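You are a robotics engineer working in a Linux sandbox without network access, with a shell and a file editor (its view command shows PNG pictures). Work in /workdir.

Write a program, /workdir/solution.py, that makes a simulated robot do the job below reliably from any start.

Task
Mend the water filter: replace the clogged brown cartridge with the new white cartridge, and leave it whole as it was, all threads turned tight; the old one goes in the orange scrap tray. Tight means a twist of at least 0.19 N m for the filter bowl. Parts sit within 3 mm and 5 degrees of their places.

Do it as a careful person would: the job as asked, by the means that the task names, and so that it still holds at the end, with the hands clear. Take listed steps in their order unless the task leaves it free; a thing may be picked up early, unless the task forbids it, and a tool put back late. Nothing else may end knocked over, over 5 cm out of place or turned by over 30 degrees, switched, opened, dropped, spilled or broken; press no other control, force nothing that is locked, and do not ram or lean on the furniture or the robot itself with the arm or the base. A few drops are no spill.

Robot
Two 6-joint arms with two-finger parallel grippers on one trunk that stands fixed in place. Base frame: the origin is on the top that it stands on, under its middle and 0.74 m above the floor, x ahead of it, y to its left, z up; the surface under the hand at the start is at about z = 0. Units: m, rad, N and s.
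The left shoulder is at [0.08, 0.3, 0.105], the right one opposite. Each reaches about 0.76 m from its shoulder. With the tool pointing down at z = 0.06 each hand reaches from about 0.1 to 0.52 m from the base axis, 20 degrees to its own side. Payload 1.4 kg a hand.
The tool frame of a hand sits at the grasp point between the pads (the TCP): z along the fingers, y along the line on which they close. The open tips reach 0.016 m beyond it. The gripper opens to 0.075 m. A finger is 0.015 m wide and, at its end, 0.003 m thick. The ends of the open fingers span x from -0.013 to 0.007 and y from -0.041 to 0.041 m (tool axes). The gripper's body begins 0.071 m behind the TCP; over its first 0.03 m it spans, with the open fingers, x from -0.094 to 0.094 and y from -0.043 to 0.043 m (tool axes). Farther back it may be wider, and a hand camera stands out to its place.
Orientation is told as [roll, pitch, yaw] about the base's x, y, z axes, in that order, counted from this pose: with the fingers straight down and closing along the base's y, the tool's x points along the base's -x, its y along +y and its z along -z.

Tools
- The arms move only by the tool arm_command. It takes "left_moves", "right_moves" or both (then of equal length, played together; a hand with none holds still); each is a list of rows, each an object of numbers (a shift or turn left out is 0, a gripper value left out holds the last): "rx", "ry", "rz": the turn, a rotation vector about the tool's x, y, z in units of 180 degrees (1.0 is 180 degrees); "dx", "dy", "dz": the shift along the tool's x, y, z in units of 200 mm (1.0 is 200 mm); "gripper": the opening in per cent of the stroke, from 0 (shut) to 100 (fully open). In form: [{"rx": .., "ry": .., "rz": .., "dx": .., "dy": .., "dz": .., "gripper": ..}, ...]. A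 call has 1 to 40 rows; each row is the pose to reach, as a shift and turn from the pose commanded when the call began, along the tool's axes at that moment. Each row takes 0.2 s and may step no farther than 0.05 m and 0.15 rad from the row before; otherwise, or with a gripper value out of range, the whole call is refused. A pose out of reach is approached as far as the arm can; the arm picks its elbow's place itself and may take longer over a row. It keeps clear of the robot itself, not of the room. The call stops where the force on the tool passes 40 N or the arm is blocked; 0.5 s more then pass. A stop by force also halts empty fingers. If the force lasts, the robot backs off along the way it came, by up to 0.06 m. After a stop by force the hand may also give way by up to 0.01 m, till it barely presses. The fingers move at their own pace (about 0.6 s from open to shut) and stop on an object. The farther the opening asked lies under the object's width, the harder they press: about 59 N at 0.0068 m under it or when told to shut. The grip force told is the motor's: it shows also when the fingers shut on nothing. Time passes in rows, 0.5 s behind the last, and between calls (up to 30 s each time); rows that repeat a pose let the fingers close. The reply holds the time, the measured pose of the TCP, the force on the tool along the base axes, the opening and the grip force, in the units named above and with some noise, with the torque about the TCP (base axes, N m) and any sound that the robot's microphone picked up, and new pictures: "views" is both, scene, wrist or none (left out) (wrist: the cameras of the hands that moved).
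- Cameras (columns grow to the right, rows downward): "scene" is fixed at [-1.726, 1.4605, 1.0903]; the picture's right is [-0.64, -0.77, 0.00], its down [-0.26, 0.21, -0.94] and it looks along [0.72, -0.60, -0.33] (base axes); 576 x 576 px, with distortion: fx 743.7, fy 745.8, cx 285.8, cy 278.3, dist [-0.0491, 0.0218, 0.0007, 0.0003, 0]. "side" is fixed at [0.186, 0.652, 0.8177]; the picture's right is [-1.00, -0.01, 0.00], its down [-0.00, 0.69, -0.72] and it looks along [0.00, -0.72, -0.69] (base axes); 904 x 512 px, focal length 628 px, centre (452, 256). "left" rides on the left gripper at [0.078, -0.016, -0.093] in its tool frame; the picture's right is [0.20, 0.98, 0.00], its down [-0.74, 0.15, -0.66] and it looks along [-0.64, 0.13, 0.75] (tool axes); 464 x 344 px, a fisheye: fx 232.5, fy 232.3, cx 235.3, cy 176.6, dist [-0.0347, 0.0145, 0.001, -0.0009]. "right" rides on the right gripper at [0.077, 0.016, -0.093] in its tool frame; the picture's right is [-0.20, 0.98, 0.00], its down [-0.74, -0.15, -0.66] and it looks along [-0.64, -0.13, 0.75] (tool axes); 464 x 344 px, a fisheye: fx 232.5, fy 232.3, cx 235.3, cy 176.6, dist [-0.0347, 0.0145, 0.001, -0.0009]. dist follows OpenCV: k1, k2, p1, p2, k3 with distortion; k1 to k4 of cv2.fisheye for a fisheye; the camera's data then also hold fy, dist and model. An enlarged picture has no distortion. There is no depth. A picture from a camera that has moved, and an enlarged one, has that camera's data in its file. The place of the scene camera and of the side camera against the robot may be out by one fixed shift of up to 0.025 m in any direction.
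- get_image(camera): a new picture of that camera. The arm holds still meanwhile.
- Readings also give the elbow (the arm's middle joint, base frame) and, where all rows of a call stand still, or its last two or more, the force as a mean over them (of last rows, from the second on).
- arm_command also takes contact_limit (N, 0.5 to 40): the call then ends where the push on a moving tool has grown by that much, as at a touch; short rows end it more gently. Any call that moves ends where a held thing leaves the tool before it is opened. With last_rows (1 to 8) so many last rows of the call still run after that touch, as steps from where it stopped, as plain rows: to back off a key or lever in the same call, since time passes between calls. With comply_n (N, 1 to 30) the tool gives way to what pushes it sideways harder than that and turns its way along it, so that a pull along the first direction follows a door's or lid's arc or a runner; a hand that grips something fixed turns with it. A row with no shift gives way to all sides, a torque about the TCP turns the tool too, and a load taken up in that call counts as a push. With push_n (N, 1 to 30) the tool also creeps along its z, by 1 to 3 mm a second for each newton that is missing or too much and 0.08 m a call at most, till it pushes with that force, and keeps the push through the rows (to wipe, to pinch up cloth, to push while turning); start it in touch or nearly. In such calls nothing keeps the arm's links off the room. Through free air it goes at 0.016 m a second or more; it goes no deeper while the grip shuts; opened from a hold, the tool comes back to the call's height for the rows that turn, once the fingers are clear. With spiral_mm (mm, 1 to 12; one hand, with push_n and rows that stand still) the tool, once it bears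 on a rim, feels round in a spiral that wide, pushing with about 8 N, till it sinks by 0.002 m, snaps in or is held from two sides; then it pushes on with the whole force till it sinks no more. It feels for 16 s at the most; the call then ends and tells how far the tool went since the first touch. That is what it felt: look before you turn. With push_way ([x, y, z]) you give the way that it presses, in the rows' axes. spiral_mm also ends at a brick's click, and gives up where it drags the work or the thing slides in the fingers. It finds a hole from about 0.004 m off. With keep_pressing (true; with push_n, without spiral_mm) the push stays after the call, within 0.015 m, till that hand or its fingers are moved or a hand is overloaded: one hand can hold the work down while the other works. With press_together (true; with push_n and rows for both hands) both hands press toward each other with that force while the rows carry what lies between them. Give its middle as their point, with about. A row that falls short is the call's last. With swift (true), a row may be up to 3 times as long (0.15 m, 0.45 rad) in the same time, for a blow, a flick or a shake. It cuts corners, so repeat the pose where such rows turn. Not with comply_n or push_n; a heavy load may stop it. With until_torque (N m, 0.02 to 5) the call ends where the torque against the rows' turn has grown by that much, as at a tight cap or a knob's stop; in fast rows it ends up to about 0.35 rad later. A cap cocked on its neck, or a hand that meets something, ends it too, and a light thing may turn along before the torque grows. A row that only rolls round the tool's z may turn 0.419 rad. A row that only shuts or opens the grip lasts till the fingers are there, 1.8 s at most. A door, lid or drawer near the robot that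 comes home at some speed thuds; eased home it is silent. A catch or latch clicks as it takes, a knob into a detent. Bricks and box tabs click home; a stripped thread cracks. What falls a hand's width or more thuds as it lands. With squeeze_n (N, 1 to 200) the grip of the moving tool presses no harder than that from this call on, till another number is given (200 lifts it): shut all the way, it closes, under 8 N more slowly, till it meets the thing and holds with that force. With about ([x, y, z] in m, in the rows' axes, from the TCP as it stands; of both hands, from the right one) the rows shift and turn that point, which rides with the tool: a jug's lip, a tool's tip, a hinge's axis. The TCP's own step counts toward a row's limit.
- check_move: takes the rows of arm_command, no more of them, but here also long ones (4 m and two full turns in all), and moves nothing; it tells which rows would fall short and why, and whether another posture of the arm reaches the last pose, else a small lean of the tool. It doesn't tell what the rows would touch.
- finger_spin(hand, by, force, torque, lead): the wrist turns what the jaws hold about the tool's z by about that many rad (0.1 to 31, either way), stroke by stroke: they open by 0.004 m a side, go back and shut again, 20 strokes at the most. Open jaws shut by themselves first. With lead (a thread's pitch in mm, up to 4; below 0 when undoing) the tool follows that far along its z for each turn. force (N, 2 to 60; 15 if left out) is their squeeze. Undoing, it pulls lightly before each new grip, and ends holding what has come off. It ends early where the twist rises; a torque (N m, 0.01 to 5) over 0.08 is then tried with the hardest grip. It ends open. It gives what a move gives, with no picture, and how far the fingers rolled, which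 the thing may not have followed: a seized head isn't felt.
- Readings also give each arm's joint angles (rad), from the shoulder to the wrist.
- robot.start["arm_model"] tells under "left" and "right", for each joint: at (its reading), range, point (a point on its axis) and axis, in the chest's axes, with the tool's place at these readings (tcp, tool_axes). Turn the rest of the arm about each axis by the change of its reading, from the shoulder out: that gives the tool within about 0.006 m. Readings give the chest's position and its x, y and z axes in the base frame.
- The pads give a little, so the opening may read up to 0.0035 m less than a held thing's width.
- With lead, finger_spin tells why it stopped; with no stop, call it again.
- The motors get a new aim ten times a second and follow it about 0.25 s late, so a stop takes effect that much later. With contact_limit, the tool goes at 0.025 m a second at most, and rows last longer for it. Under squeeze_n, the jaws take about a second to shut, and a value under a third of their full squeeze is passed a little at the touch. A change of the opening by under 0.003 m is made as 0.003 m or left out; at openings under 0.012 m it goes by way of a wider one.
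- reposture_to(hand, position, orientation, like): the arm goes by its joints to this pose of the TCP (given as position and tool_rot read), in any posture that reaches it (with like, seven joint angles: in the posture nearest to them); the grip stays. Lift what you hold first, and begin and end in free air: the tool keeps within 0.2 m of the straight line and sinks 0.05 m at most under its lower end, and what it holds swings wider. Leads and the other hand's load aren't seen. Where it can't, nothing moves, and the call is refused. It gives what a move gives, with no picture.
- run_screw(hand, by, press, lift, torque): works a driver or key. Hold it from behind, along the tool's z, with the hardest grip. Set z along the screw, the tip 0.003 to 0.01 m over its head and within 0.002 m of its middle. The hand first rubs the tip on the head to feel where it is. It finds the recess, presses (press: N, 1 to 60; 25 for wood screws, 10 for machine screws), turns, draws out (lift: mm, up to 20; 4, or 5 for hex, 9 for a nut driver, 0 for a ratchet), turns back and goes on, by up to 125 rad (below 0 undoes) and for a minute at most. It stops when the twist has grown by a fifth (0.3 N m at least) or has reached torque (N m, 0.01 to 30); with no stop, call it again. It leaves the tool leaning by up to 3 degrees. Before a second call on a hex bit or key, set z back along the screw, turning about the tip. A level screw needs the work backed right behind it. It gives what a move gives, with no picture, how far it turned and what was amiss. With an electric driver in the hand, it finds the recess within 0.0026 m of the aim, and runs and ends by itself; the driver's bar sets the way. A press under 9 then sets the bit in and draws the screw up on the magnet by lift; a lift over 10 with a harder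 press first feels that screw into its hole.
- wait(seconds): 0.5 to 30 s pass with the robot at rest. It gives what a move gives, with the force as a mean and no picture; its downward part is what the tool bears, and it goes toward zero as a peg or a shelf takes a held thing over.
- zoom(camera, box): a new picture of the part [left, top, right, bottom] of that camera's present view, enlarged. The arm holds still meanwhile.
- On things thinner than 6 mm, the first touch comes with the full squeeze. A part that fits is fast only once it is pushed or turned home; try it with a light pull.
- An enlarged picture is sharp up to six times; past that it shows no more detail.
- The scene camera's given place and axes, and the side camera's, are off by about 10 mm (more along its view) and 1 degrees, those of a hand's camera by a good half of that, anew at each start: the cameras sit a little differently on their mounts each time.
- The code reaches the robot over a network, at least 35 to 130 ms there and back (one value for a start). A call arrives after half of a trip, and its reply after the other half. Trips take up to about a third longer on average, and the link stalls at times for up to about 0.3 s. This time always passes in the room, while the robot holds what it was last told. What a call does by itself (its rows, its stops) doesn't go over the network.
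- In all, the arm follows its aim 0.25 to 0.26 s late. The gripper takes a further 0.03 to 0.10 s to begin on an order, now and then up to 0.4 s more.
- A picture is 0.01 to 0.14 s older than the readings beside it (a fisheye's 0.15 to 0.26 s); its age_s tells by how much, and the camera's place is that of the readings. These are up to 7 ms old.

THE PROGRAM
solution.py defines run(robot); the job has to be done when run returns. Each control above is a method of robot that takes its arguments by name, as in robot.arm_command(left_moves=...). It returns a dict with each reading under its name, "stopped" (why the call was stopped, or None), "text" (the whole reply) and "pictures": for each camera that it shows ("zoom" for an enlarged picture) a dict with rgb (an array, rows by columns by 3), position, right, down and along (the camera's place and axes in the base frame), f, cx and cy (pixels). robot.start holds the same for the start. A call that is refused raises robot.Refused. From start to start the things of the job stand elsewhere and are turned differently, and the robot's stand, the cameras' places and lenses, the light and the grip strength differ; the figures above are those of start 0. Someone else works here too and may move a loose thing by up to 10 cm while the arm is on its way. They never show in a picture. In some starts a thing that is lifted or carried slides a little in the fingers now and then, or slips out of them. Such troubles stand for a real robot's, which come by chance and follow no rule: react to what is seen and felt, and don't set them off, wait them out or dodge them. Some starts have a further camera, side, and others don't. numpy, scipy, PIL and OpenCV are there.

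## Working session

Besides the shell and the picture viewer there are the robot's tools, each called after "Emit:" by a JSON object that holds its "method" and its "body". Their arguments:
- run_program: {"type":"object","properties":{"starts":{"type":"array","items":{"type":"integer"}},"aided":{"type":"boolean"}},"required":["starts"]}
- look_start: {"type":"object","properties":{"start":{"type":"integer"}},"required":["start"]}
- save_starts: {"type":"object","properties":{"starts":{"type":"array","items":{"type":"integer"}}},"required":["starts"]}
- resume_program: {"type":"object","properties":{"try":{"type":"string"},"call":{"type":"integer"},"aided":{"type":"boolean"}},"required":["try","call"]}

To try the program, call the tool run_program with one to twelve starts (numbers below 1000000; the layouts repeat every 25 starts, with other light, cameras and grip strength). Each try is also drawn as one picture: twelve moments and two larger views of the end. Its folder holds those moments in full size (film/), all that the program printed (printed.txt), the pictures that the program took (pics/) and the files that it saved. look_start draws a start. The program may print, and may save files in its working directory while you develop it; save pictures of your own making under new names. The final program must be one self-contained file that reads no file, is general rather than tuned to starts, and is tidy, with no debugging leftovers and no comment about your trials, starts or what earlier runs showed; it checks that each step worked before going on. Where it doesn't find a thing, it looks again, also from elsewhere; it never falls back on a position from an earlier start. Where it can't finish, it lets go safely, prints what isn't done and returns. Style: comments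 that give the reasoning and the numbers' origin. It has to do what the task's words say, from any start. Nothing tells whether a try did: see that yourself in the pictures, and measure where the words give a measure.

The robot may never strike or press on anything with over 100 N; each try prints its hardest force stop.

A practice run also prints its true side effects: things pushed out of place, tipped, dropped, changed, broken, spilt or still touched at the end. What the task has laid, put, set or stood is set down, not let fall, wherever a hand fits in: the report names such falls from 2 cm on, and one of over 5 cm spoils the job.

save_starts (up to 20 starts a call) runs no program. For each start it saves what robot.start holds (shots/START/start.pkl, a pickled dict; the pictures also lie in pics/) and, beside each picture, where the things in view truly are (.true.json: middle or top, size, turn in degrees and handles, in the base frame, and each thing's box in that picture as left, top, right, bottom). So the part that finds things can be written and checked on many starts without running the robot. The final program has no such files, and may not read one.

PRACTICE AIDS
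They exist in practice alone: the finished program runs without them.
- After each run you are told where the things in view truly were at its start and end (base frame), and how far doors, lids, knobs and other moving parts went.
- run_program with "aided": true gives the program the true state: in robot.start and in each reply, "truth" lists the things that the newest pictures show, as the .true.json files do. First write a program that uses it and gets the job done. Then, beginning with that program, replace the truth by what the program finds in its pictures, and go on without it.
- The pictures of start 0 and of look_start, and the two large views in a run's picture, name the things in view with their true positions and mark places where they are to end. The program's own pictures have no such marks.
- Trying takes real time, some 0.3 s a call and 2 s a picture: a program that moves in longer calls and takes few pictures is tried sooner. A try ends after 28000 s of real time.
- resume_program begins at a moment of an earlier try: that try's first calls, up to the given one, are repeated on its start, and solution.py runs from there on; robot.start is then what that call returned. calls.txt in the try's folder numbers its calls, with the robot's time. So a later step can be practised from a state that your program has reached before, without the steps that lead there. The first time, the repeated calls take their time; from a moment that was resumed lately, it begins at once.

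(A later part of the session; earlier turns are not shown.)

```bash
cd /workdir && cat src/p7.py
```

```text
# ----------------------------------------------------------------- the job

class Moved(Trouble):
    """A thing isn't where the plan had it, so the plan is made anew."""


SQUEEZE = 30  # N, for carrying and for the knob, round which the fingers then slip before 1.1 N m
# Over the thread's last 30 degrees the twist rises to about 0.33 N m, then the bowl meets its seat.
# 0.19 N m is asked, and the arm's friction adds up to 0.15 to the reading.
TIGHT = 0.42

MAX_STEPS, MAX_FAILURES = 80, 5  # the job takes 17 to 21 steps if all goes well; failures count in a row

# Where each hand looks from: (turn of the arm toward the middle, roll of the hand, reach).
FIRST_LOOKS = [(0, 100), (55, 100), (55, -100), (0, -100), (-55, -100), (-55, 100)]
FURTHER_LOOKS = [(-28, 70, 0.32), (28, 70, 0.32), (80, 40), (80, -100), (28, -70, 0.32), (-28, -70, 0.32), (-70, 0)]


class Job:
    """Keeps track of where every part is, and picks each step from that. So a failed step can be taken up again."""

    def __init__(self, robot):
        self.robot, self.room = robot, fixtures()
        self.arms = [Arm(robot, side, self.room) for side in ("left", "right")]
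        self.arms[0].other, self.arms[1].other = self.arms[::-1]
        self.filter, self.tray, self.leaflet = Pile(CLOGGED), Tray(), Leaflet()
        self.piles = [self.filter, Pile([WHITE])]  # all that stands; a held pile is with its arm
        self.filter.loose, self.screwed = 0.0, True
        self.places = None  # where the table is bare
        self.room_to_press = 1.8 * ENOUGH  # with less, the white cartridge is moved into the open first
        self.replans = 0  # how often the present step has been planned anew
        self.drift = np.zeros(3)  # how far the readings stray from the true arc in a stroke on the knob

    # ------------------------------------------------------------ seeing

    def place(self, thing, pose):
        thing.pose = pose
        self.room[thing] = thing.body()

    def pile_of(self, part):
        return next((pile for pile in self.piles if part in pile.parts), None)

    def look(self, arm, at=None):
        picture = self.robot.get_image(camera=arm.side)["pictures"][arm.side]
        if arm.camera is arm.given_camera:
            measure_mount(arm, picture)
        view = View(arm, picture)
        arm.pose = view.tool
        view.screens = [(pile.shape(), pile.pose) for pile in self.piles if at and pile is not at and pile.pose]
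        return view

    def survey(self):
        """Lifts both hands over everything, measures the cameras' mounts and finds the things."""
        for arm in self.arms:
            measure_mount(arm, self.robot.start["pictures"][arm.side])
        if play({arm: rise(arm) for arm in self.arms}):
            raise Trouble("a hand was stopped as it rose")
        feet = np.array([arm.foot[:2] for arm in self.arms])
        self.room["unseen"] = lambda X: np.maximum(X[..., 2] - 0.27, 0.2 - norm(X[..., None, :2] - feet, axis=-1).min(-1))
        views, missing = [], [self.leaflet, self.tray, *self.piles]
        for looks in (FIRST_LOOKS, FURTHER_LOOKS):
            for arm in self.arms:
                views += self.tour(arm, looks)
                learn_table(arm, [view for view in views if view.arm is arm])
            for thing in missing:
                thing.pose = place_in(views, thing)
            missing = [thing for thing in missing if not thing.pose]
            if not missing:
                break
        if missing or any(arm.camera is arm.given_camera for arm in self.arms):
            raise Trouble(f"the {missing[0].name} wasn't found" if missing else "a camera doesn't show its fingers")
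        del self.room["unseen"]
        self.room["wall"] = wall_behind(self.filter.pose, self.leaflet.pose)
        self.places = bare_table(views)
        for thing in (self.leaflet, self.tray, *self.piles):
            self.place(thing, thing.pose)

    def tour(self, arm, looks):
        for look in looks:
            try:
                arm.travel(arm.look_pose(*look))
            except Blocked:
                continue
            yield self.look(arm)
        self.rest(arm)

    def seek(self, thing):
        """Looks for a thing from high up, with whichever hands are free to roll."""
        for looks, arm in itertools.product((FIRST_LOOKS, FURTHER_LOOKS), self.arms):
            if not arm.held:
                self.rest(arm.other)
                pose = place_in(list(self.tour(arm, looks)), thing, 0.25)
                if pose:
                    return self.place(thing, pose)
        raise Trouble(f"the {thing.name} is nowhere to be seen")

    def find(self, arm, thing, leeway=0.025):
        """The first close look at a thing: its pose as this arm's readings have it here.

        The plan holds if the thing is within the leeway. That grows with each new plan,
        since the two arms may disagree for good, by up to 0.05.
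        """
        view = self.look(arm, thing)
        if arm.held:
            self.measure_load(view)
        hand = compose(inverse(thing.pose), arm.pose)[0]  # about which its readings lean by 2 to 6 degrees
        sight = view.fit(thing.shape(), thing.pose, likely([0.012, 0.012, 0.007], [0.06, 0.06, 0.04]), hand)
        if sight.match < thing.least_match:
            found = search(view, thing, 0.16)
            if not found:
                self.seek(thing)
                raise Moved(f"the {thing.name} wasn't in sight")
            sight = found[0][1]
        planned = thing.pose[0]
        self.place(thing, levelled(view, sight.pose))
        if norm(thing.pose[0] - planned) > leeway + 0.01 * self.replans:
            raise Moved(f"the {thing.name} stands {norm(thing.pose[0] - planned):.3f} m from where it was seen")
        return sight.pose

    def follow(self, view, thing, seen):
        """A thing's pose after a short move, in which the readings drift by a few mm."""
        for scale in (1, 3):
            sight = view.fit(thing.shape(), seen, scale * likely(0.003, 0.012), thing.pivot)
            if sight.match > thing.least_match - 0.07:
                return sight.pose
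        raise Moved(f"the {thing.name} was lost from sight")

    def measure_load(self, view):
        """Updates how the load sits in the hand, as it may slide. The pads keep it in the middle and square."""
        held, pinch = view.arm.held, inverse(view.arm.held.pose)[0] + PINCH @ view.arm.held.pose[1]
        sights = [view.fit(held.shape(), compose(view.tool, held.pose),
                           likely([slide, 0.0007, slide], [0.015, swivel, 0.015], view.tool[1]), pinch)
                  for slide, swivel in ((0.0015, 0.02), (0.006, 0.12))]
        sight = sights[sights[1].match > sights[0].match + 0.06]
        if sight.match < 0.35:
            raise Trouble(f"the {held.name} can't be made out in the hand")
        held.pose = compose(inverse(view.tool), sight.pose)
        view.screens.append((held.screen(), sight.pose))

    # ---------------------------------------------------------- deciding

    def next_parts(self):
        """What to take next, or None when all is in place."""
        old, new, mesh = self.pile_of(BROWN), self.pile_of(WHITE), self.pile_of(LOWER_MESH)
        first = next((part for part in (BOWL, RESIN) if old and part in old.parts), None)
        if not first and mesh is not new:
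            room = max(self.prospect(arm, [LOWER_MESH], PRESS) for arm in self.pressers())
            first = WHITE if room < self.room_to_press else None  # to where the mesh can be pressed on
        first = first or (BROWN if old else LOWER_MESH if mesh is not new else self.wanted())
        return first and self.pile_of(first).parts[self.pile_of(first).parts.index(first):]

    def wanted(self):
        return next((part for part in MENDED if part not in self.filter.parts), None)

    def pressers(self):
        """The arms that had best press the mesh on: they get at it, and the other can scrap what hangs on it."""
        pile = self.pile_of(LOWER_MESH)
        parts = [part for part in pile.parts if part in (BROWN, LOWER_MESH)]
        able = [arm for arm in self.arms if BROWN not in parts or self.prospect(arm.other, [BROWN], FROM_BELOW) > ENOUGH]
        near = [arm for arm in able if access(arm, pile, pile.foot_of(parts[0]), parts, holds(parts)[0])[0] > ENOUGH]
        return near or able or self.arms

    def destination(self, parts):
        """Where parts belong just now; None means anywhere on the table."""
        if BROWN in parts:
            return self.tray if len(parts) == 1 else HANDS if len(parts) == 2 else None
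        if parts == [LOWER_MESH]:
            return self.pile_of(WHITE)
        return self.filter if parts[0] is self.wanted() and parts != [WHITE] and BROWN not in self.filter.parts else None

    def prospect(self, arm, parts, hold):
        """The clearance with which an arm with this hold can bring parts to where they belong."""
        target = self.destination(parts)
        if hold.tilt != STRAIGHT and (target is HANDS or parts == [LOWER_MESH]):
            return -1.0
        if target is HANDS:
            return min(self.prospect(arm.other, [BROWN], FROM_BELOW), self.prospect(arm, [LOWER_MESH], PRESS))
        return access(arm, target, seat_on(target, parts), parts, hold)[0] if target else AMPLE

    def free_place(self, arm, parts, hold):
        """A place on the table for parts, out of the way, from which they can go on. Returns it with a yaw."""
        places = self.places * [1, 1, 0]
        bodies = [body for key, body in self.room.items() if key != "table"] + [hand.base for hand in self.arms]
        space = np.min([self.places[:, 2]] + [body(places + 0.005 * UP) for body in bodies], 0)
        # The hands come at each thing from their arms' side.
        lanes = [rod(hand.foot, thing.pose[0], 0)(places) for hand in self.arms for thing in (self.tray, *self.piles)]
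        merit = 2 * space.clip(0, 0.08) + np.min(lanes, 0).clip(0, 0.15) - 0.1 * norm(places - [0.25, 0, 0], axis=1)
        merit += space.clip(0.08, 0.12)
        usable = (space > Pile(parts).reach + 0.022) & (norm(places - arm.foot, axis=1) < 0.6)
        if parts == [WHITE]:  # it stays there to have the mesh pressed on
            onward = [(hand, WHITE.height, [LOWER_MESH], PRESS) for hand in self.pressers()]
        else:
            onward = [(hand, 0, parts, way) for hand in self.arms for way in holds(parts)
                      if self.destination(parts) and self.prospect(hand, parts, way) > ENOUGH]
        choices = [(-1, None, None)]
        for place in places[usable][np.argsort(-merit[usable])]:
            clear, yaw = access(arm, "place", place, parts, hold)
            if onward and clear > max(choices)[0]:
                clear = min(clear, max(access(hand, "place", place + z * UP, *how)[0] for hand, z, *how in onward))
            if clear > max(choices)[0]:
                choices.append((clear, place, yaw))
            if clear > AMPLE - 0.005:
                break
        clear, place, yaw = choices[-1]
        if clear < ENOUGH / 2:
            raise Trouble(f"there is no free place for the {parts[0].name}")
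        return place, yaw

    def step(self):
        """Does the next thing. Returns True once the filter is whole and tight."""
        loaded = sorted((arm for arm in self.arms if arm.held), key=lambda arm: BROWN not in arm.held.parts)
        if loaded:
            return self.deliver(loaded[0])
        parts = self.next_parts()
        if not parts:
            self.tighten()
            return True
        return self.unscrew() if self.screwed else self.fetch(parts)

    def fetch(self, parts):
        """Takes parts with an arm that can also deliver them, or else with one that can bring them nearer."""
        pile, choices = self.pile_of(parts[0]), []
        for arm in self.arms:
            for rank, hold in enumerate(holds(parts)):
                clear, yaw = access(arm, pile, pile.foot_of(parts[0]), parts, hold)
                if clear > -ENOUGH / 2:
                    both = min(clear, self.prospect(arm, parts, hold))
                    choices.append(((both > ENOUGH, (both if both > ENOUGH else clear) - 0.002 * rank), arm, hold, yaw))
        if not choices:
            raise Trouble(f"neither hand gets at the {parts[0].name}")
        self.take(pile, parts, *max(choices, key=lambda choice: choice[0])[1:])

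    def deliver(self, arm):
        parts, hold = arm.held.parts, arm.hold
        target = self.destination(parts)
        if not target or self.prospect(arm, parts, hold) < ENOUGH / 2:
            return self.set_aside(arm)
        if target is HANDS:
            return self.pull_apart(arm)
        yaw = access(arm, target, seat_on(target, parts), parts, hold)[1]
        return self.scrap(arm, yaw) if target is self.tray else self.stack(arm, target, yaw)
```

```bash
cd /workdir && cat src/p8.py
```

```text
    # ---------------------------------------------------------- handling

    def rest(self, arm):
        if len(arm.line(arm.rest, 0.005)) > 1:
            arm.travel(arm.rest)

    def steer(self, arm, thing, seen, goal, tolerance):
        """Moves the hand until a picture shows it at goal(seen). Returns the thing's pose as last seen."""
        def miss():
            point, (p, R) = arm.held.pose[0] if arm.held else PINCH, goal(seen)
            off = (p - arm.pose[0] + (R - arm.pose[1]) @ point) @ seen[1]
            return np.hypot(norm(off * [1, 1, 0.3 if arm.held else 1]), 0.02 * norm(rotvec(R @ arm.pose[1].T)))

        for _ in range(8):
            if miss() < tolerance:
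                break
            arm.glide(goal(seen))
            seen = self.sight(arm, thing, seen)
        if miss() > tolerance + (0.0015 if arm.held and BOWL not in arm.held.parts else 0.003):
            raise Trouble(f"the {arm.side} hand stays {miss():.4f} m off its place at the {thing.name}")
        return seen

    def sight(self, arm, thing, seen):
        view = self.look(arm, thing)
        if arm.held:
            self.measure_load(view)
        return self.follow(view, thing, seen)

    def close_in(self, arm, pile, seen, slot, back):
        """From that far back, brings the open fingers round a pile until it is at slot in tool axes."""
        R = arm.aim[1]
        for left in [back] + [stage for stage in (0.05, 0.02, 0) if stage < back - 0.02]:
            seen = self.steer(arm, pile, seen, lambda at: backed(mated(slot, at, R), left), 0.0015 + 0.05 * left)
            arm.way_out = backed(arm.aim, back - left)
        return seen

    def approach(self, arm, pile, level, hold, yaw, back):
        """Sets the open hand for a hold on the parts from that level up. Returns the pile's pose as seen."""
        self.rest(arm.other)
        arm.grip(FULL_OPENING)
        goal = shifted(grasp(hold, yaw), pile.pose[0] + level * UP)
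        arm.travel(backed(goal, back))
        seen = self.find(arm, pile, np.clip(arm.clearance(*goal, pile, FULL_OPENING), ENOUGH, 0.025))
        return self.close_in(arm, pile, seen, raised(inverse(grasp(hold, 0)), -level), back)

    def clasp(self, arm, width, squeeze):
        """The pads give by up to 0.0035, and the knob is 0.003 wider across its corners."""
        arm.grip(0, squeeze)
        if not -0.005 < arm.gap - width < 0.004:
            raise Trouble(f"the {arm.side} fingers shut to {arm.gap:.4f} m where {width:.4f} m was due")

    def withdraw(self, arm, opening=FULL_OPENING):
        """Takes the strain off the wrist, so that it doesn't spring, then opens and draws back."""
        arm.play([arm.pose])
        arm.grip(opening)
        arm.held = None
        arm.back_out()

    def take(self, pile, parts, arm, hold, yaw):
        """Grips parts, lifts them clear of their pile, and sees what has come up."""
        level, back, lift = pile.level(parts[0]), stand_off(parts, hold), lift_of(parts, pile)
        seen = self.approach(arm, pile, level, hold, yaw, back)
        self.clasp(arm, 2 * Pile(parts).reach, SQUEEZE)
        seen = self.sight(arm, pile, seen)
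        start, whole = arm.pose, compose(inverse(arm.pose), seen)
        heights = np.linspace(0, lift, int(lift / 0.028) + 1)[1:]  # the bowl has only 0.003 to spare round the stack
        arm.nudge(shifted(start, heights[0] * seen[1][:, 2]), 0.004)
        risen = arm.pose[0][2] - start[0][2]
        load = risen > 0.7 * heights[0] and self.parting(self.look(arm, pile), pile, parts, seen, whole)
        if not load:
            if arm.gap > Pile(parts).reach:
                self.lower(arm, risen)
            self.screwed = pile is self.filter and parts[0] is BOWL
            raise Trouble(f"the {parts[0].name} didn't come up")
        lifted = pile.level(load[0])
        arm.held, arm.way_out = Pile(load, raised(whole, lifted)), None
        arm.hold, arm.stance = Hold(hold.height + level - lifted, hold.tilt), yawed(-yaw) @ seen[1]
        del pile.parts[-len(load):]
        if pile.parts:
            self.place(pile, pile.pose)
        else:
            self.piles.remove(pile)
            del self.room[pile]
        for height in heights[:-1]:
            seen = self.centre(arm, pile, seen, lifted + height, start[1], 0.002)
        if len(heights) > 1:
            arm.glide(shifted(arm.pose, heights[0] * seen[1][:, 2]))

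    def parting(self, view, pile, parts, seen, whole):
        """What came up and sits well in the hand: the parts meant, a mesh without its cartridge, or None.

        Each reading of the picture counts by the length of edge that it explains beyond chance, which gives 0.45.
        """
        def fit(some, pose, spread):
            return view.fit(Pile(some).shape(), pose, spread, Pile(some).pivot) if some else Sight(pose, 0, 0)

        def score(*sights):
            return sum((sight.match - 0.45) * sight.length for sight in sights)

        screens, choices = view.screens, [(score(fit(pile.parts, seen, likely(0.002, 0.015))), None)]
        for load in [parts] + [[LOWER_MESH]] * (parts[1:] == [LOWER_MESH]):
            view.screens = screens
            came = fit(load, compose(view.tool, raised(whole, pile.level(load[0]))), likely(0.002, 0.015))
            view.screens = screens + [(Pile(load).screen(), came.pose)]
            stayed = fit(pile.parts[:-len(load)], seen, likely(0.005, 0.08))
            choices.append((score(came, stayed), load if came.match > 0.55 else None))
        return max(choices, key=lambda choice: choice[0])[1]

    def centre(self, arm, pile, seen, height, R, tolerance):
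        """Brings the load's underside onto a pile's axis at that height."""
        return self.steer(arm, pile, seen, lambda at: mated(arm.held.pose, raised(at, height), R), tolerance)

    def hover(self, arm, foot, place, yaw):
        """Carries the load until its foot (in tool axes) is at place."""
        self.rest(arm.other)
        arm.travel(mated(foot, (place, yawed(yaw) @ arm.stance), leaning(yaw, arm.hold.tilt)))

    def lower(self, arm, depth):
        """Goes down until the load stands, and returns how far that was.

        Then the reading no longer follows, or the force rises. In free air the lag changes by under 0.005.
        """
        heights, forces, lag = [arm.pose[0][2]], [arm.force[2]], arm.pose[0] - arm.aim[0]
        while heights[0] - heights[-1] < depth and norm(arm.pose[0] - arm.aim[0] - lag) < 0.007:
            stopped = arm.play([shifted(arm.aim, -0.0025 * UP)])
            heights.append(arm.pose[0][2])
            forces.append(arm.force[2])
            if stopped:
                raise Trouble(f"the {arm.side} hand was stopped on its way down: {stopped}")
            if len(heights) > 3 and (heights[-4] - heights[-1] < 0.0025 or forces[-1] > np.median(forces[:-1]) + 7):
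                break
        return heights[0] - heights[-1]

    def set_aside(self, arm):
        pile = arm.held
        place, yaw = self.free_place(arm, pile.parts, arm.hold)
        self.hover(arm, pile.pose, place + 0.045 * UP, yaw)
        self.measure_load(self.look(arm))
        above = mated(pile.pose, (place + 0.045 * UP, yawed(yaw) @ arm.stance), arm.aim[1])
        arm.glide(shifted(above, -0.01 * UP))
        # The table should be met 0.035 further down; the readings are up to 0.02 out.
        if not 0.01 < self.lower(arm, 0.06) < 0.06:
            self.places = self.places[norm((self.places - place)[:, :2], axis=1) > 0.07]
            arm.glide(above)
            raise Trouble(f"the place meant for the {pile.name} isn't bare table")
        seen, arm.way_out = compose(arm.pose, pile.pose), backed(arm.pose, stand_off(pile.parts, arm.hold))
        self.piles.append(pile)
        self.room_to_press *= 0.5 if pile.parts == [WHITE] else 1  # it won't get much better than this
        self.place(pile, (seen[0] * [1, 1, 0], LEVEL))
        self.withdraw(arm)
        self.find(arm, pile)

    def scrap(self, arm, yaw):
        def foot():
            return arm.held.pose if arm.held.pose[1][2, 2] < 0 else compose(arm.held.pose, UPSIDE_DOWN)

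        self.hover(arm, foot(), self.tray.pose[0] + 0.055 * UP, yaw)
        seen, arm.way_out = self.find(arm, self.tray), arm.aim
        for height in (0.055, self.tray.floor + 0.015):
            arm.glide(mated(foot(), raised(seen, height), arm.aim[1]))
            seen = self.sight(arm, self.tray, seen)
        if not 0.005 < self.lower(arm, 0.03) < 0.03:
            raise Trouble("the tray's floor isn't where it was seen")
        arm.way_out = backed(arm.pose, 0.06)
        self.withdraw(arm, 0.066)  # the tray is only 0.11 wide

    def stack(self, arm, target, yaw):
        """Puts the load on a pile: centres it over the spigot by sight, lowers it and sees that it is home."""
        parts = arm.held.parts
        level, lift = Pile(target.parts + parts).level(parts[0]), lift_of(parts, target)
        # A hand that tilts far has its camera near the bowl's rim, and sees the stack only from further back.
        back = np.interp(arm.hold.tilt, [30 * DEG, 45 * DEG], [0, 0.07]) * heading(yaw) * (BOWL in parts)
        self.hover(arm, arm.held.pose, target.pose[0] + (level + lift) * UP - back, yaw)
        R, seen = arm.aim[1], self.find(arm, target)
        arm.way_out = arm.aim
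        for height in np.linspace(lift, 0.012, int(lift / 0.027) + 1):
            seen = self.centre(arm, target, seen, level + height, R, 0.003 if height == lift else 0.002 if parts[0] is BOWL and height > 0.02 else 0.001)
        for _ in range(4):
            arm.nudge(mated(arm.held.pose, raised(seen, level - 0.0015), R), 0.002)
            if parts == [LOWER_MESH]:  # it hides its cartridge, so the depth has to tell; the next lift tries the fit
                self.press(arm, -seen[1][:, 2])
            else:
                seen = self.sight(arm, target, seen)
            offset = compose(inverse(raised(seen, level)), compose(arm.pose, arm.held.pose))[0]
            say('OFFSET', mm(offset))
            if offset[2] < SPIGOT / 2 and (parts == [LOWER_MESH] or norm(offset[:2]) < 0.003):
                break
            arm.glide(shifted(arm.pose, (0.012 - offset[2]) * seen[1][:, 2]))
            seen = self.centre(arm, target, self.sight(arm, target, seen), level + 0.012, R, 0.0006)
        else:
            raise Trouble(f"the {parts[0].name} doesn't go home on the {target.name}")
        target.parts += parts
        self.place(target, target.pose)
        arm.way_out = backed(arm.pose, stand_off(parts, arm.hold))
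        self.withdraw(arm)
        self.find(arm, target)

    def press(self, arm, way):
        """A push fit takes up to 25 N. The reading may be 5 N out, and a step adds up to 5 N."""
        arm.grip(0, 200)
        for _ in range(25):
            if arm.play([shifted(arm.aim, 0.0015 * way)]) or -arm.force @ way > 30:
                arm.play([arm.pose])
                return
        raise Trouble("the mesh meets nothing to press on")

    def pull_apart(self, arm):
        """The other hand takes the brown cartridge from below, and the two pull it off the mesh."""
        other, (middle, yaw) = arm.other, meeting(arm)
        self.rest(other)
        arm.travel(mated(arm.held.pose, (middle + 0.015 * heading(yaw), -leaning(yaw, 90 * DEG)), leaning(yaw, 90 * DEG + STRAIGHT)))
        self.measure_load(self.look(arm))
        pair = Pile(arm.held.parts, compose(arm.pose, arm.held.pose))
        slot = compose(inverse(grasp(FROM_BELOW, 0)), UPSIDE_DOWN)
        other.grip(FULL_OPENING)
        other.travel(backed(mated(slot, pair.pose, leaning(yaw + np.pi, 90 * DEG + STRAIGHT)), 0.075))
        other.way_out = other.aim
        view = self.look(other)
        # Two arms' errors add up here.
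        sights = [view.fit(pair.shape(), shifted(pair.pose, by), likely(0.012, 0.06), pair.pivot)
                  for by in np.vstack([np.zeros(3), 0.015 * LEVEL, -0.015 * LEVEL])]
        sight = max(sights, key=lambda sight: sight.match)
        if sight.match < pair.least_match:
            raise Trouble("the brown cartridge can't be made out from the other hand")
        seen = self.close_in(other, pair, sight.pose, slot, 0.075)
        self.clasp(other, 2 * BROWN.radius, 200)
        arm.grip(0, 200)
        slot = compose(inverse(other.pose), self.sight(other, pair, seen))
        ways = {arm: arm.pose[1] @ arm.held.pose[1][:, 2], other: -other.pose[1] @ slot[1][:, 2]}
        starts = {hand: hand.pose for hand in ways}
        play({hand: [shifted(hand.aim, way * pull) for pull in np.linspace(0.002, 0.03, 15)] for hand, way in ways.items()})
        play({hand: [hand.pose] for hand in ways})  # with the strain off, the readings tell how far the parts are apart
        parted = sum((hand.pose[0] - starts[hand][0]) @ way for hand, way in ways.items())
        if parted < 2 * SPIGOT or min(arm.gap, other.gap) < 0.045:
            raise Trouble("the brown cartridge didn't come off the mesh")
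        other.held, other.hold, other.stance, other.way_out = Pile([BROWN], slot), FROM_BELOW, LEVEL, None
        arm.held = Pile([LOWER_MESH], raised(arm.held.pose, BROWN.height))
        arm.hold = Hold(arm.hold.height - BROWN.height, STRAIGHT)
        for hand in ways:
            hand.grip(0, SQUEEZE)
        play({hand: hand.line(shifted(hand.aim, 0.03 * way)) for hand, way in ways.items()})
        for hand in ways:
            self.measure_load(self.look(hand))

    # --------------------------------------------------------- the thread

    def strokes(self, way):
        """Works the knob like a ratchet, counter-clockwise (way 1) or clockwise (-1).

        Each time that the knob is freshly gripped, yields the arm, the filter as seen and the angle to turn by.
        """
        arm, hold, yaw, angle = ratchet(self.arms, self.filter)
        seen = self.approach(arm, self.filter, self.filter.level(BOWL), hold, yaw + angle * (way < 0), 0.06)
        R, self.drift = arm.aim[1], np.zeros(3)
        while True:
            self.clasp(arm, KNOB, SQUEEZE)
            start, loose = arm.aim, self.filter.loose
            yield arm, seen, way * angle
            arm.play([arm.pose])
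            arm.grip(KNOB + 0.02)
            axis = seen[1][:, 2]
            start = shifted(start, (self.filter.loose - loose) * axis)
            back = arc(arm.aim, seen, rotvec(start[1] @ arm.aim[1].T) @ axis, 0.12)
            # The way back is 0.004 higher, or the open tips would drag the cap along.
            arm.play([shifted(pose, 0.004 * axis) for pose in bent(back, start[0] - back[-1][0])] + [start])
            arm.way_out = backed(start, 0.06)
            slot = raised(inverse(grasp(hold, 0)), -self.filter.level(BOWL))
            seen = self.steer(arm, self.filter, self.sight(arm, self.filter, seen), lambda at: mated(slot, at, R), 0.003)

    def turn(self, arm, seen, angle, step, **options):
        """One stroke, along the thread. Returns whether it was stopped, and how far it went.

        Where the knob pulls the hand off its arc, the next stroke allows for that: a strained thread binds.
        """
        R, strain, axis = arm.pose[1], arm.pose[0] - arm.aim[0], seen[1][:, 2]
        poses = bent(arc(arm.aim, seen, angle, step), PITCH * angle / (2 * np.pi) * axis + self.drift)
        stopped = arm.play(poses[1:], **options)
        if not stopped:
            self.drift = (self.drift + 0.7 * (arm.pose[0] - arm.aim[0] - strain)).clip(-0.008, 0.008)
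        turned = rotvec(arm.pose[1] @ R.T) @ axis
        self.filter.loose = np.clip(self.filter.loose + PITCH * turned / (2 * np.pi), 0, THREAD)
        arm.way_out = backed(arm.pose, 0.06)
        return stopped, abs(turned)

    def lifts(self, arm, seen):
        """A light pull: a bowl in its thread rises by under 0.002, a free one by nearly all of it."""
        arm.play([arm.pose])
        aim, start = arm.aim, arm.pose[0]
        arm.play(arm.line(shifted(arm.pose, 0.007 * seen[1][:, 2]), 0.004))
        rise = (arm.pose[0] - start) @ seen[1][:, 2]
        arm.play(arm.line(aim, 0.004))
        return rise > 0.0035

    def unscrew(self):
        total, free = 0.0, 0
        for arm, seen, angle in self.strokes(1):
            total += self.turn(arm, seen, angle, 0.12)[1]
            free = free + 1 if self.filter.loose > 0.85 * THREAD and self.lifts(arm, seen) else 0
            if free == 2:
                break
            if total > 12 * np.pi:
                raise Trouble("the bowl doesn't come off its thread")
        self.screwed = False
        self.withdraw(arm)

    def twist(self, arm, seen):
        """Winds up the wrist in small steps. Returns the greatest twist that the bowl stands still against."""
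        greatest = 0.0
        for _ in range(10):
            arm.play(arc(arm.aim, seen, -2 * DEG, 1)[-1:] * 3)
            greatest = max(greatest, (arm.torque + np.cross(arm.pose[0] - seen[0], arm.force)) @ seen[1][:, 2])
            if greatest > TIGHT:
                break
        return greatest

    def tighten(self):
        self.screwed, total = True, 0.0
        for arm, seen, angle in self.strokes(-1):
            arm.play([shifted(arm.aim, -0.002 * seen[1][:, 2])])  # a light push starts the thread
            stopped, turned = self.turn(arm, seen, angle, 0.06, until_torque=0.3)
            total += turned
            if stopped and turned < 20 * DEG and self.twist(arm, seen) > TIGHT:
                break
            if total > 12 * np.pi:
                raise Trouble("the bowl doesn't come tight")
        self.withdraw(arm)
        if self.filter.loose > THREAD / 2:
            self.unscrew()
            raise Trouble("the bowl binds before the end of its thread")

    # ----------------------------------------------------------- mishaps

    def recover(self):
        """After a failed step: takes the hands out of their work, and notes what they have lost."""
        for arm in sorted(self.arms, key=lambda arm: bool(arm.held)):
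            if arm.held and arm.gap < 2 * arm.held.reach - 0.012:
                lost, arm.held = arm.held, None
                self.piles.append(lost)
                self.place(lost, (compose(arm.pose, lost.pose)[0] * [1, 1, 0], LEVEL))
            if arm.way_out and not arm.held:
                self.withdraw(arm)
            elif arm.way_out:
                arm.back_out()

    def work(self):
        """Goes from step to step. A thing that has moved calls for a new plan; a failure also for a new way."""
        failures = 0
        for _ in range(MAX_STEPS):
            try:
                self.recover()
                if self.step():
                    return
                failures = self.replans = 0
            except Moved as trouble:
                self.replans += 1
                print(f"Planning anew: {trouble}.")
            except (Trouble, self.robot.Refused) as trouble:
                failures += 1
                if failures > MAX_FAILURES:
                    raise
                print(f"Trying again: {trouble}.")
                for arm in self.arms:
                    arm.failed.append(arm.joints(arm.pose))
        raise Trouble("the job takes too many steps")

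    def clear_hands(self):
        """Sets down whatever is still held, and takes the hands away."""
        for arm in self.arms * 3:
            try:
                self.recover()
                if arm.held:
                    self.set_aside(arm)
                self.rest(arm)
            except (Trouble, self.robot.Refused) as trouble:
                print(f"The {arm.side} hand isn't clear yet: {trouble}.")

    def undone(self):
        at_hand = [part for pile in self.piles + [arm.held for arm in self.arms if arm.held] for part in pile.parts]
        missing = [part.name for part in MENDED if part not in self.filter.parts]
        return (["the brown cartridge isn't in the tray"] * (BROWN in at_hand)
                + [f"the filter lacks the {', '.join(missing)}"] * bool(missing) + ["the bowl isn't tight"] * (not missing))


def run(robot):
    job = Job(robot)
    try:
        job.survey()
        job.work()
        print("Done: the filter is whole and tight, and the brown cartridge is in the tray.")
    except (Trouble, robot.Refused) as trouble:
        print(f"Not done, since {trouble}: {'; '.join(job.undone())}.")
    job.clear_hands()
```

```bash
cd /workdir && cat resume.txt; cat src/p1.py src/p2.py
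```

```text
/workdir/runs/026_start7/state_612.pkl
"""Mend the water filter: swap the clogged brown cartridge for the white one.

From the bottom up the filter is: a base bolted to the table, the brown
cartridge, a mesh, the resin cartridge, a mesh, the carbon cartridge, the green
strainer, and over them all the screwed-on bowl. Each part has a spigot on top
and a socket below. A cartridge sits loose on its spigot; the meshes and the
strainer are push fits, so each comes up with the cartridge under it.

The arms' readings are a centimetre out, and the spigots allow about 2 mm. So
the readings only steer short moves: before every grasp and every fit the hand's
own camera measures the parts against the fingers and against each other.

Units are m, rad and N. A pose is a pair (position, rotation matrix).
"""
import itertools
from collections import namedtuple

import cv2
import numpy as np
from scipy.sparse.csgraph import dijkstra
from scipy.spatial import ConvexHull
from scipy.spatial.distance import cdist
from scipy.spatial.transform import Rotation


class Trouble(Exception):
    """A step did not work out."""


class Blocked(Trouble):
    """An arm finds no clear way to where it should go."""


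# ---------------------------------------------------------------- geometry

UP = np.array([0.0, 0.0, 1.0])
LEVEL = np.eye(3)
DOWN = np.diag([-1.0, 1.0, -1.0])  # the tool's axes with the fingers straight down
DEG = np.pi / 180
norm = np.linalg.norm


def rot(vector):
    vector = np.asarray(vector, float)
    return Rotation.from_rotvec(vector.reshape(-1, 3)).as_matrix().reshape(vector.shape + (3,))


def rotvec(R):
    return Rotation.from_matrix(R).as_rotvec()


def yawed(angle):
    return rot(np.multiply.outer(angle, UP))


def heading(angle):
    return np.stack([np.cos(angle), np.sin(angle), 0 * angle], -1)


def bearing(vector):
    return np.arctan2(vector[..., 1], vector[..., 0])


def leaning(yaw, tilt):
    """The tool with its fingers tilted from straight down toward the heading yaw."""
    return yawed(yaw) @ rot(np.multiply.outer(tilt, [0, -1, 0])) @ DOWN


def swing(a, b):
    """The shortest rotation vector that turns the unit vector a into b."""
    axis = np.cross(a, b)
    return axis * np.arctan2(norm(axis), a @ b) / (norm(axis) + 1e-12)


def compose(a, b):
    """Pose b, given in the axes of pose a (or of many poses a), in the outer axes."""
    return a[0] + a[1] @ b[0], a[1] @ b[1]


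def inverse(a):
    return -a[1].T @ a[0], a[1].T


def shifted(pose, by):
    return pose[0] + by, pose[1]


def backed(pose, distance):
    """The tool drawn back along its fingers."""
    return pose[0] - distance * pose[1][..., 2], pose[1]


def raised(pose, height):
    """A thing moved along its own axis."""
    return backed(pose, -height)


def mated(slot, seat, R):
    """The tool's pose, near the orientation R, that puts slot (in tool axes) on seat, axis to axis."""
    R = rot(swing(R @ slot[1][:, 2], seat[1][:, 2])) @ R
    return seat[0] - R @ slot[0], R


def arc(pose, axis, angle, step):
    """Poses that swing about the z of the pose axis."""
    turns = rot(np.outer(np.linspace(0, angle, int(abs(angle) / step) + 2), axis[1][:, 2]))
    return list(zip(axis[0] + turns @ (pose[0] - axis[0]), turns @ pose[1]))


def bent(poses, by):
    """The same path, shifted little by little until it ends that much aside."""
    return [shifted(pose, by * share) for pose, share in zip(poses, np.linspace(0, 1, len(poses)))]


def circle(radius, z, n=12):
    return radius * heading(np.arange(n) * 2 * np.pi / n) + z * UP


def between(a, b, n):
    """n poses in even steps from a to b, without a itself."""
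    turn = rotvec(b[1] @ a[1].T)
    return [(a[0] + (b[0] - a[0]) * k / n, rot(turn * k / n) @ a[1]) for k in range(1, n + 1)]


# -------------------------------------------------------------- kinematics
# Lengths and joint ranges are those of robot.start["arm_model"].

UPPER_ARM, FOREARM, ELBOW_KINK = 0.264, 0.2522, 0.2403
SHOULDER_OUT, SHOULDER_UP, WRIST_LINK = 0.02, 0.105, 0.074
WRIST = np.array([-0.044, 0.0, -0.167])  # where the last two axes cross, in tool axes
JOINT_LOW = np.array([-2.58, -1.53, 0.04, -1.53, -1.53, -2.05])
JOINT_HIGH = np.array([2.58, 2.05, 3.05, 1.53, 1.53, 2.05])


def solve_arm(foot, p, R):
    """Joint angles for tool poses, how far they are inside their ranges, and the arm's corners."""
    wrist = p + R @ WRIST
    azimuth = bearing(wrist - foot)
    out, across = heading(azimuth), heading(azimuth + np.pi / 2)
    x, z = R[..., 0], R[..., 2]
    pitch = np.arctan2((z * out).sum(-1), z[..., 2]) % (2 * np.pi)
    side = np.arcsin(np.clip((z * across).sum(-1), -1, 1))
    link = np.sin(pitch)[..., None] * out + np.cos(pitch)[..., None] * UP
    back = np.cross(across, link)
    roll = np.arctan2((np.cross(back, x) * z).sum(-1), (back * x).sum(-1))
    shoulder, knuckle = foot + SHOULDER_OUT * out + SHOULDER_UP * UP, wrist - WRIST_LINK * link
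    span = knuckle - shoulder
    length = norm(span, axis=-1)
    bend = np.arccos(np.clip((length**2 - UPPER_ARM**2 - FOREARM**2) / (2 * UPPER_ARM * FOREARM), -1, 1))
    lift = np.arctan2((span * out).sum(-1), span[..., 2]) - np.arctan2(
        FOREARM * np.sin(bend), UPPER_ARM + FOREARM * np.cos(bend))
    q = np.stack([azimuth, lift, bend + ELBOW_KINK, pitch - lift - bend - ELBOW_KINK, side, roll], -1)
    # A stretched elbow or a wrist over the foot's axis needs wide swings for small steps.
    room = np.minimum.reduce([np.minimum(q - JOINT_LOW, JOINT_HIGH - q).min(-1), 5 * (0.515 - length),
                              10 * (((wrist - foot) * out).sum(-1) - 0.05)])
    elbow = shoulder + UPPER_ARM * (np.sin(lift)[..., None] * out + np.cos(lift)[..., None] * UP)
    return q, room, (shoulder, elbow, knuckle, wrist, back)


def tool_at(foot, q):
    """The tool's poses at these joint angles."""
    azimuth, lift, bend, wrist_pitch, side, roll = np.moveaxis(q, -1, 0)[..., None]
    out, across = heading(azimuth[..., 0]), heading(azimuth[..., 0] + np.pi / 2)
    upper, fore, link = (np.sin(angle) * out + np.cos(angle) * UP
                         for angle in (lift, lift + bend - ELBOW_KINK, lift + bend + wrist_pitch))
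    wrist = foot + SHOULDER_OUT * out + SHOULDER_UP * UP + UPPER_ARM * upper + FOREARM * fore + WRIST_LINK * link
    z, back = np.cos(side) * link + np.sin(side) * across, np.cross(across, link)
    x = np.cos(roll) * back + np.sin(roll) * np.cross(z, back)
    R = np.stack([x, np.cross(z, x), z], -1)
    return wrist - R @ WRIST, R


# --------------------------------------------------------------- obstacles
# An obstacle is a function that gives each point's distance from it.

def post(centre, radius, top):
    def distance(X):
        out, over = norm(X[..., :2] - centre[:2], axis=-1) - radius, X[..., 2] - top
        return np.hypot(np.maximum(out, 0), np.maximum(over, 0)) + np.minimum(np.maximum(out, over), 0)
    return distance


def convex(pose, faces):
    """A body bounded by faces (normal, offset) in its own axes."""
    normals = np.array([n for n, _ in faces], float)
    offsets = np.array([d for _, d in faces])
    return lambda X: ((X - pose[0]) @ pose[1] @ normals.T - offsets).max(-1)


def block(pose, half_x, half_y, top):
    def distance(X):
        local = (X - pose[0]) @ pose[1]
        beyond = np.concatenate([abs(local[..., :2]), local[..., 2:]], -1) - [half_x, half_y, top]
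        return norm(np.maximum(beyond, 0), axis=-1) + np.minimum(beyond.max(-1), 0)
    return distance


def rod(a, b, radius):
    def distance(X):
        along = ((X - a) * (b - a)).sum(-1) / ((b - a)**2).sum(-1)
        return norm(X - a - np.clip(along, 0, 1)[..., None] * (b - a), axis=-1) - radius
    return distance


def balls(centres, radii):
    return lambda X: (cdist(X.reshape(-1, 3), centres) - radii).min(-1).reshape(X.shape[:-1])


def fixtures():
    """The table and the robot's own mast, which leans back from a round foot at the origin."""
    return {"table": lambda X: X[..., 2],
            "mast foot": post(np.zeros(3), 0.04, 0.085),
            "mast": rod(np.array([0.01, 0, 0.06]), np.array([-0.145, 0, 0.6]), 0.021)}


# The hand as balls (x, y, z, radius) in tool axes, sized from pictures of it and from
# the robot's description. A finger's y counts from its inner face.
FINGER_BALLS = np.array([[1, 2, 10, 7], [-6, 4, -8, 12], [-22, 6, -24, 12], [0, 10, -32, 14],
                         [-42, 12, -46, 17], [-2, 15, -55, 18], [-70, 12, -66, 15]]) / 1000
PALM_BALLS = np.array([[x, y, -89, 18] for x in (-78, -44, -10) for y in (-32, 0, 32)]
                      + [[-44, 0, -125, 36], [30, 0, -100, 12], [55, 0, -100, 12]]) / 1000
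CAMERA_BALL = np.array([0.087, 0.018, -0.11, 0.02])  # on the right hand; mirrored on the left


# -------------------------------------------------------------------- arms

FULL_OPENING = 0.075
OUT_OF_REACH = "out of reach"  # the robot's words for a row that fell short
DRAG = np.array([0.13, 0.16, 0.13, 0.5, 0.45, 0.5]) * DEG  # two thirds of the lag that friction gives each joint
LEVER = np.array([0.3, 0.3, 0.3, 0.24, 0.17, 0.12])  # about how far the hand moves per radian of each joint


def camera_pose(picture):
    axes = np.transpose([picture[name] for name in ("right", "down", "along")])
    return np.array(picture["position"], float), Rotation.from_matrix(axes).as_matrix()


class Arm:
    """One arm: its readings, its shape, and moves that check their own outcome."""

    def __init__(self, robot, side, room):
        self.robot, self.side, self.room = robot, side, room
        self.mirror = np.array([1, 1 if side == "right" else -1, 1])
        self.foot = np.array(robot.start["arm_model"][side]["point"][0]) * [1, 1, 0]
        self.base = block((self.foot, LEVEL), 0.032, 0.105, 0.056)  # as check_move has it
        self.other = None
        self.held = None  # the pile in the fingers, with its pose in tool axes
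        self.hold = self.stance = None  # how it was taken, and how it seemed to lean as it stood
        self.way_out = None  # where to draw back to while the hand is at work on something
        self.rest = self.look_pose(-30, 0, 0.3)  # with the elbow over the foot, out of the other hand's way
        self.failed = []  # joint angles at which something went wrong
        self.table_tint = None
        self.note(robot.start)
        # The camera's pose in tool axes, as the robot gives it and as measured.
        self.given_camera = self.camera = compose(inverse(self.pose), camera_pose(robot.start["pictures"][side]))
        self.aim = self.pose  # the commanded pose; the soft joints rest a few mm off it

    def note(self, reply):
        def read(name):
            return np.array(reply[f"{self.side}_{name}"], float)
        self.pose = read("position"), Rotation.from_euler("xyz", read("tool_rot")).as_matrix() @ DOWN
        self.force, self.torque, self.gap = read("ft_force"), read("torque"), float(read("finger_gap"))

    def azimuth(self, point):
        return bearing(point - self.foot)

    def body(self, p, R, opening=None):
        """Balls that cover the arm at these poses: 13 for the links, then palm, fingers and load.

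        With an opening, the hand is taken to be empty and that far open.
        """
        _, room, (shoulder, elbow, knuckle, wrist, back) = solve_arm(self.foot, p, R)
        links = [shoulder + (elbow - shoulder) * t for t in np.linspace(0, 1, 6)]
        links += [elbow + (knuckle - elbow) * t for t in np.linspace(0.2, 1, 5)] + [wrist, wrist - 0.06 * back]
        radii = [0.05] + [0.035] * 4 + [0.045] + [0.03] * 4 + [0.04, 0.036, 0.036]
        finger = FINGER_BALLS + [0, (opening or self.gap) / 2, 0, 0]
        hand = np.vstack([PALM_BALLS, CAMERA_BALL * [*self.mirror, 1], finger, finger * [1, -1, 1, 1]]
                         + ([self.held.balls()] if self.held and not opening else []))
        centres = p[..., None, :] + hand[:, :3] @ np.swapaxes(R, -1, -2)
        return np.concatenate([np.stack(links, -2), centres], -2), np.r_[radii, hand[:, 3]], room

    def clearance(self, p, R, target=None, opening=None):
        """Least distance from anything at each pose; the end of a joint's range counts as near.

        With a target, the poses are those of some later work on it: the hand may meet
        it, the fingers may come near the table, and the other arm will be at rest.
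        """
        centres, radii, room = self.body(p, R, opening)
        hand, fingers = 13, 14 + len(PALM_BALLS)
        other = self.other.body(*self.other.rest, FULL_OPENING) if target else self.other.body(*self.other.pose)
        other[1][5] = 0.09  # the robot's own guard keeps this far from an elbow
        obstacles = {**self.room, "arm": balls(*other[:2]), "its base": self.other.base}
        least = 0.15 * (room - 0.03)
        for key, distance in obstacles.items():
            part = slice(1, hand if key is target else fingers if target and key == "table" else None)
            least = np.minimum(least, (distance(centres[..., part, :]) - radii[part]).min(-1))
        for own in (self.base, rod(centres[..., :1, :], centres[..., 5:6, :], 0.036)):
            least = np.minimum(least, (own(centres[..., hand:, :]) - radii[hand:]).min(-1))
        return least

    def look_pose(self, inward, roll, reach=0.26):
        """A pose high over everything: the leaflet is 0.265 m tall, and z = 0.33 needs this much tilt."""
        azimuth, roll = np.array([inward, roll]) * self.mirror[1] * DEG
        return self.foot + reach * heading(azimuth) + 0.33 * UP, leaning(azimuth, 52 * DEG) @ yawed(roll)

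    def rows(self, poses, gripper=None):
        rows, last = [], np.zeros(3)
        for pose in poses:
            shift, turn = compose(inverse(self.aim), pose)
            turn = rotvec(turn)
            # Past half a turn the vector has to go on growing, or the wrist would go back the other way.
            last = min(turn, turn * (1 - 2 * np.pi / (norm(turn) + 1e-9)), key=lambda v: norm(v - last) + 1e-6 * norm(v))
            row = dict(zip(("dx", "dy", "dz", "rx", "ry", "rz"), np.r_[shift / 0.2, last / np.pi].tolist()))
            rows.append(row if gripper is None else dict(row, gripper=gripper))
        return rows

    def play(self, poses, gripper=None, **options):
        return play({self: poses}, gripper, **options)

    def reaches(self, poses):
        """Asks the robot, whose guard knows its shape better. The first rows may lead out of a tight spot."""
        picks = np.unique(np.linspace(min(2, len(poses) - 1), len(poses) - 1, 40).astype(int))
        reply = self.robot.check_move(**{self.side + "_moves": self.rows([poses[k] for k in picks])})
        return "every row is in reach" in reply["text"]

    def line(self, pose, step=0.02, start=None):
        start = start or self.aim
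        size = max(norm(pose[0] - start[0]), 0.2 * norm(rotvec(pose[1] @ start[1].T)))
        return between(start, pose, max(1, int(np.ceil(size / step))))

    def joints(self, pose):
        return solve_arm(self.foot, *pose)[0]

    def nudge(self, pose, step=0.01):
        """A short move in free air that allows for friction, so that the reading ends on pose.

        Any lag beyond friction's comes from a load or from a stop. Counting the aim anew leaves it in place.
        """
        now, goal = self.joints(self.pose), self.joints(pose)
        lag = np.clip(self.joints(self.aim) - now, -1.5 * DRAG, 1.5 * DRAG)
        self.aim = tool_at(self.foot, now + lag)
        lead = np.clip(lag + 3 * (goal - now), np.minimum(lag, -DRAG), np.maximum(lag, DRAG))
        aim = tool_at(self.foot, goal + lead)
        return self.play(self.line(aim, step) + [aim])

    def glide(self, pose, step=0.01):
        """Like nudge, where a stop means that something is in the way."""
        stopped = self.nudge(pose, step)
        if stopped:
            raise Trouble(f"the {self.side} hand was stopped: {stopped}")

    def back_out(self):
        """Draws back from the work, as far as the joints allow."""
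        way_out, self.way_out = self.way_out, None
        stopped = self.nudge(way_out)
        if stopped and stopped != OUT_OF_REACH:
            raise Trouble(f"the {self.side} hand was stopped as it drew back: {stopped}")

    def grip(self, opening, squeeze=200):
        self.play([self.aim], float(np.clip(opening / FULL_OPENING, 0, 1) * 100), squeeze_n=squeeze)

    def route(self, goal, upright, seed):
        """Poses from here to goal, along a roadmap of straight moves of the joints that favours open space.

        With upright the load leans by no more than 20 degrees on the way.
        """
        rng, count = np.random.default_rng(seed), 500 * (seed + 1)
        ends = np.array([self.joints(self.aim), self.joints(goal)])
        plumb = self.aim[1].T @ UP
        azimuth = rng.uniform(ends[:, 0].min() - 0.5, ends[:, 0].max() + 0.5, count)
        p = self.foot + rng.uniform(0.14, 0.38, (count, 1)) * heading(azimuth) + rng.uniform(0.1, 0.38, (count, 1)) * UP
        yaw = azimuth + rng.normal(0, 0.8, count)
        if upright:
            R = yawed(yaw - bearing(self.aim[1][:, 1]) + np.pi / 2) @ self.aim[1]
        else:
            R = leaning(yaw, rng.uniform(0, 90 * DEG, count)) @ yawed(rng.normal(0, 0.6, count))
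        spread = solve_arm(self.foot, p, R)[0][self.clearance(p, R) > 0.025][:60 * (seed + 1)]
        near = np.repeat(ends, 80, 0) + rng.normal(size=(160, 6)) * rng.uniform(0.05, 0.3, (160, 1))

        def clearance(q):
            p, R = tool_at(self.foot, q)
            return np.where(upright & (R[:, 2] @ plumb < np.cos(20 * DEG)), -1, self.clearance(p, R))

        def toll(clear):
            return 1 + (np.maximum(0.05 - clear, 0) / 0.012)**2

        near = near[np.argsort(-clearance(near).reshape(2, 80))[:, :12] + [[0], [80]]].reshape(-1, 6)
        nodes = np.vstack([ends, near, spread])
        least = min(0.012, clearance(ends).min() - 0.002)
        length = norm((nodes[:, None] - nodes) * LEVER, axis=-1) + 1e-6
        cost, checked = length + 0.03, set()  # what a move costs at least, until it has been checked
        while True:
            total, previous = dijkstra(np.where(np.isfinite(cost), cost, 0), indices=1, return_predecessors=True)
            if not np.isfinite(total[0]):
                return None
            chain = [0]
            while chain[-1] != 1:
                chain.append(previous[chain[-1]])
            unchecked = [move for move in zip(chain, chain[1:]) if move not in checked]
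            if not unchecked:
                break
            for i, j in unchecked:
                clear = clearance(np.linspace(nodes[i], nodes[j], int(length[i, j] / 0.015) + 2))
                cost[i, j] = cost[j, i] = (0.03 + length[i, j] * toll(clear).mean()) if clear.min() > least else np.inf
                checked |= {(i, j), (j, i)}
        q = np.vstack([np.linspace(nodes[i], nodes[j], int(length[i, j] / 0.004) + 2)[1:] for i, j in zip(chain, chain[1:])])
        poses = [self.aim]
        for pose in zip(*tool_at(self.foot, q)):
            if len(self.line(pose, 0.022, poses[-1])) > 1:
                poses.append(pose)
        return poses[1:] + self.line(goal, 0.022, poses[-1])

    def travel(self, goal):
        upright = bool(self.held) and CARBON in self.held.parts  # it stands loose on the mesh below it
        for seed in range(3):
            poses = self.route(goal, upright, seed)
            if poses and self.reaches(poses):
                stopped = self.play(poses + [goal])
                if stopped:
                    raise Trouble(f"the {self.side} arm was stopped on its way: {stopped}")
                return
        self.failed.append(self.joints(goal))
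        raise Blocked(f"the {self.side} arm finds no clear way")


def play(moves, gripper=None, **options):
    """Plays lists of poses on one or both arms. Returns why the robot stopped or fell short, or None."""
    count, robot = max(len(poses) for poses in moves.values()), next(iter(moves)).robot
    for first in range(0, count, 40):
        picks = range(first, min(first + 40, count))
        parts = {arm: [poses[min(k, len(poses) - 1)] for k in picks] for arm, poses in moves.items()}
        reply = robot.arm_command(**{arm.side + "_moves": arm.rows(poses, gripper) for arm, poses in parts.items()},
                                  **options)
        stopped = reply["stopped"] or (OUT_OF_REACH if OUT_OF_REACH in reply["text"] else None)
        for arm, poses in parts.items():
            arm.note(reply)
            arm.other.note(reply)
            arm.aim = arm.pose if stopped else poses[-1]
        if stopped:
            return stopped
    return None


def rise(arm):
    """Poses from the start up to looking height, before anything is known of the table.

    The hand tilts late, unless its reach asks for it sooner, and its camera keeps over one
    spot. So it sweeps little space that it didn't fill at the start.
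    """
    p, R = arm.aim
    azimuth, camera = arm.azimuth(p), CAMERA_BALL[:3] * [1, 0, 1]
    poses, spot = [arm.aim], p + R @ camera
    for z in np.linspace(p[2], 0.33, 16)[1:]:
        tilts = np.linspace(np.interp(z, [0.17, 0.33], [0, 50]), 60, 40) * DEG
        turned = rot(-np.outer(tilts, heading(azimuth + np.pi / 2))) @ R
        places = (spot - turned @ camera) * [1, 1, 0] + z * UP
        k = np.argmax(solve_arm(arm.foot, places, turned)[1] > 0.06)
        poses += arm.line((places[k], turned[k]), 0.025, poses[-1])
    return poses[1:]
```

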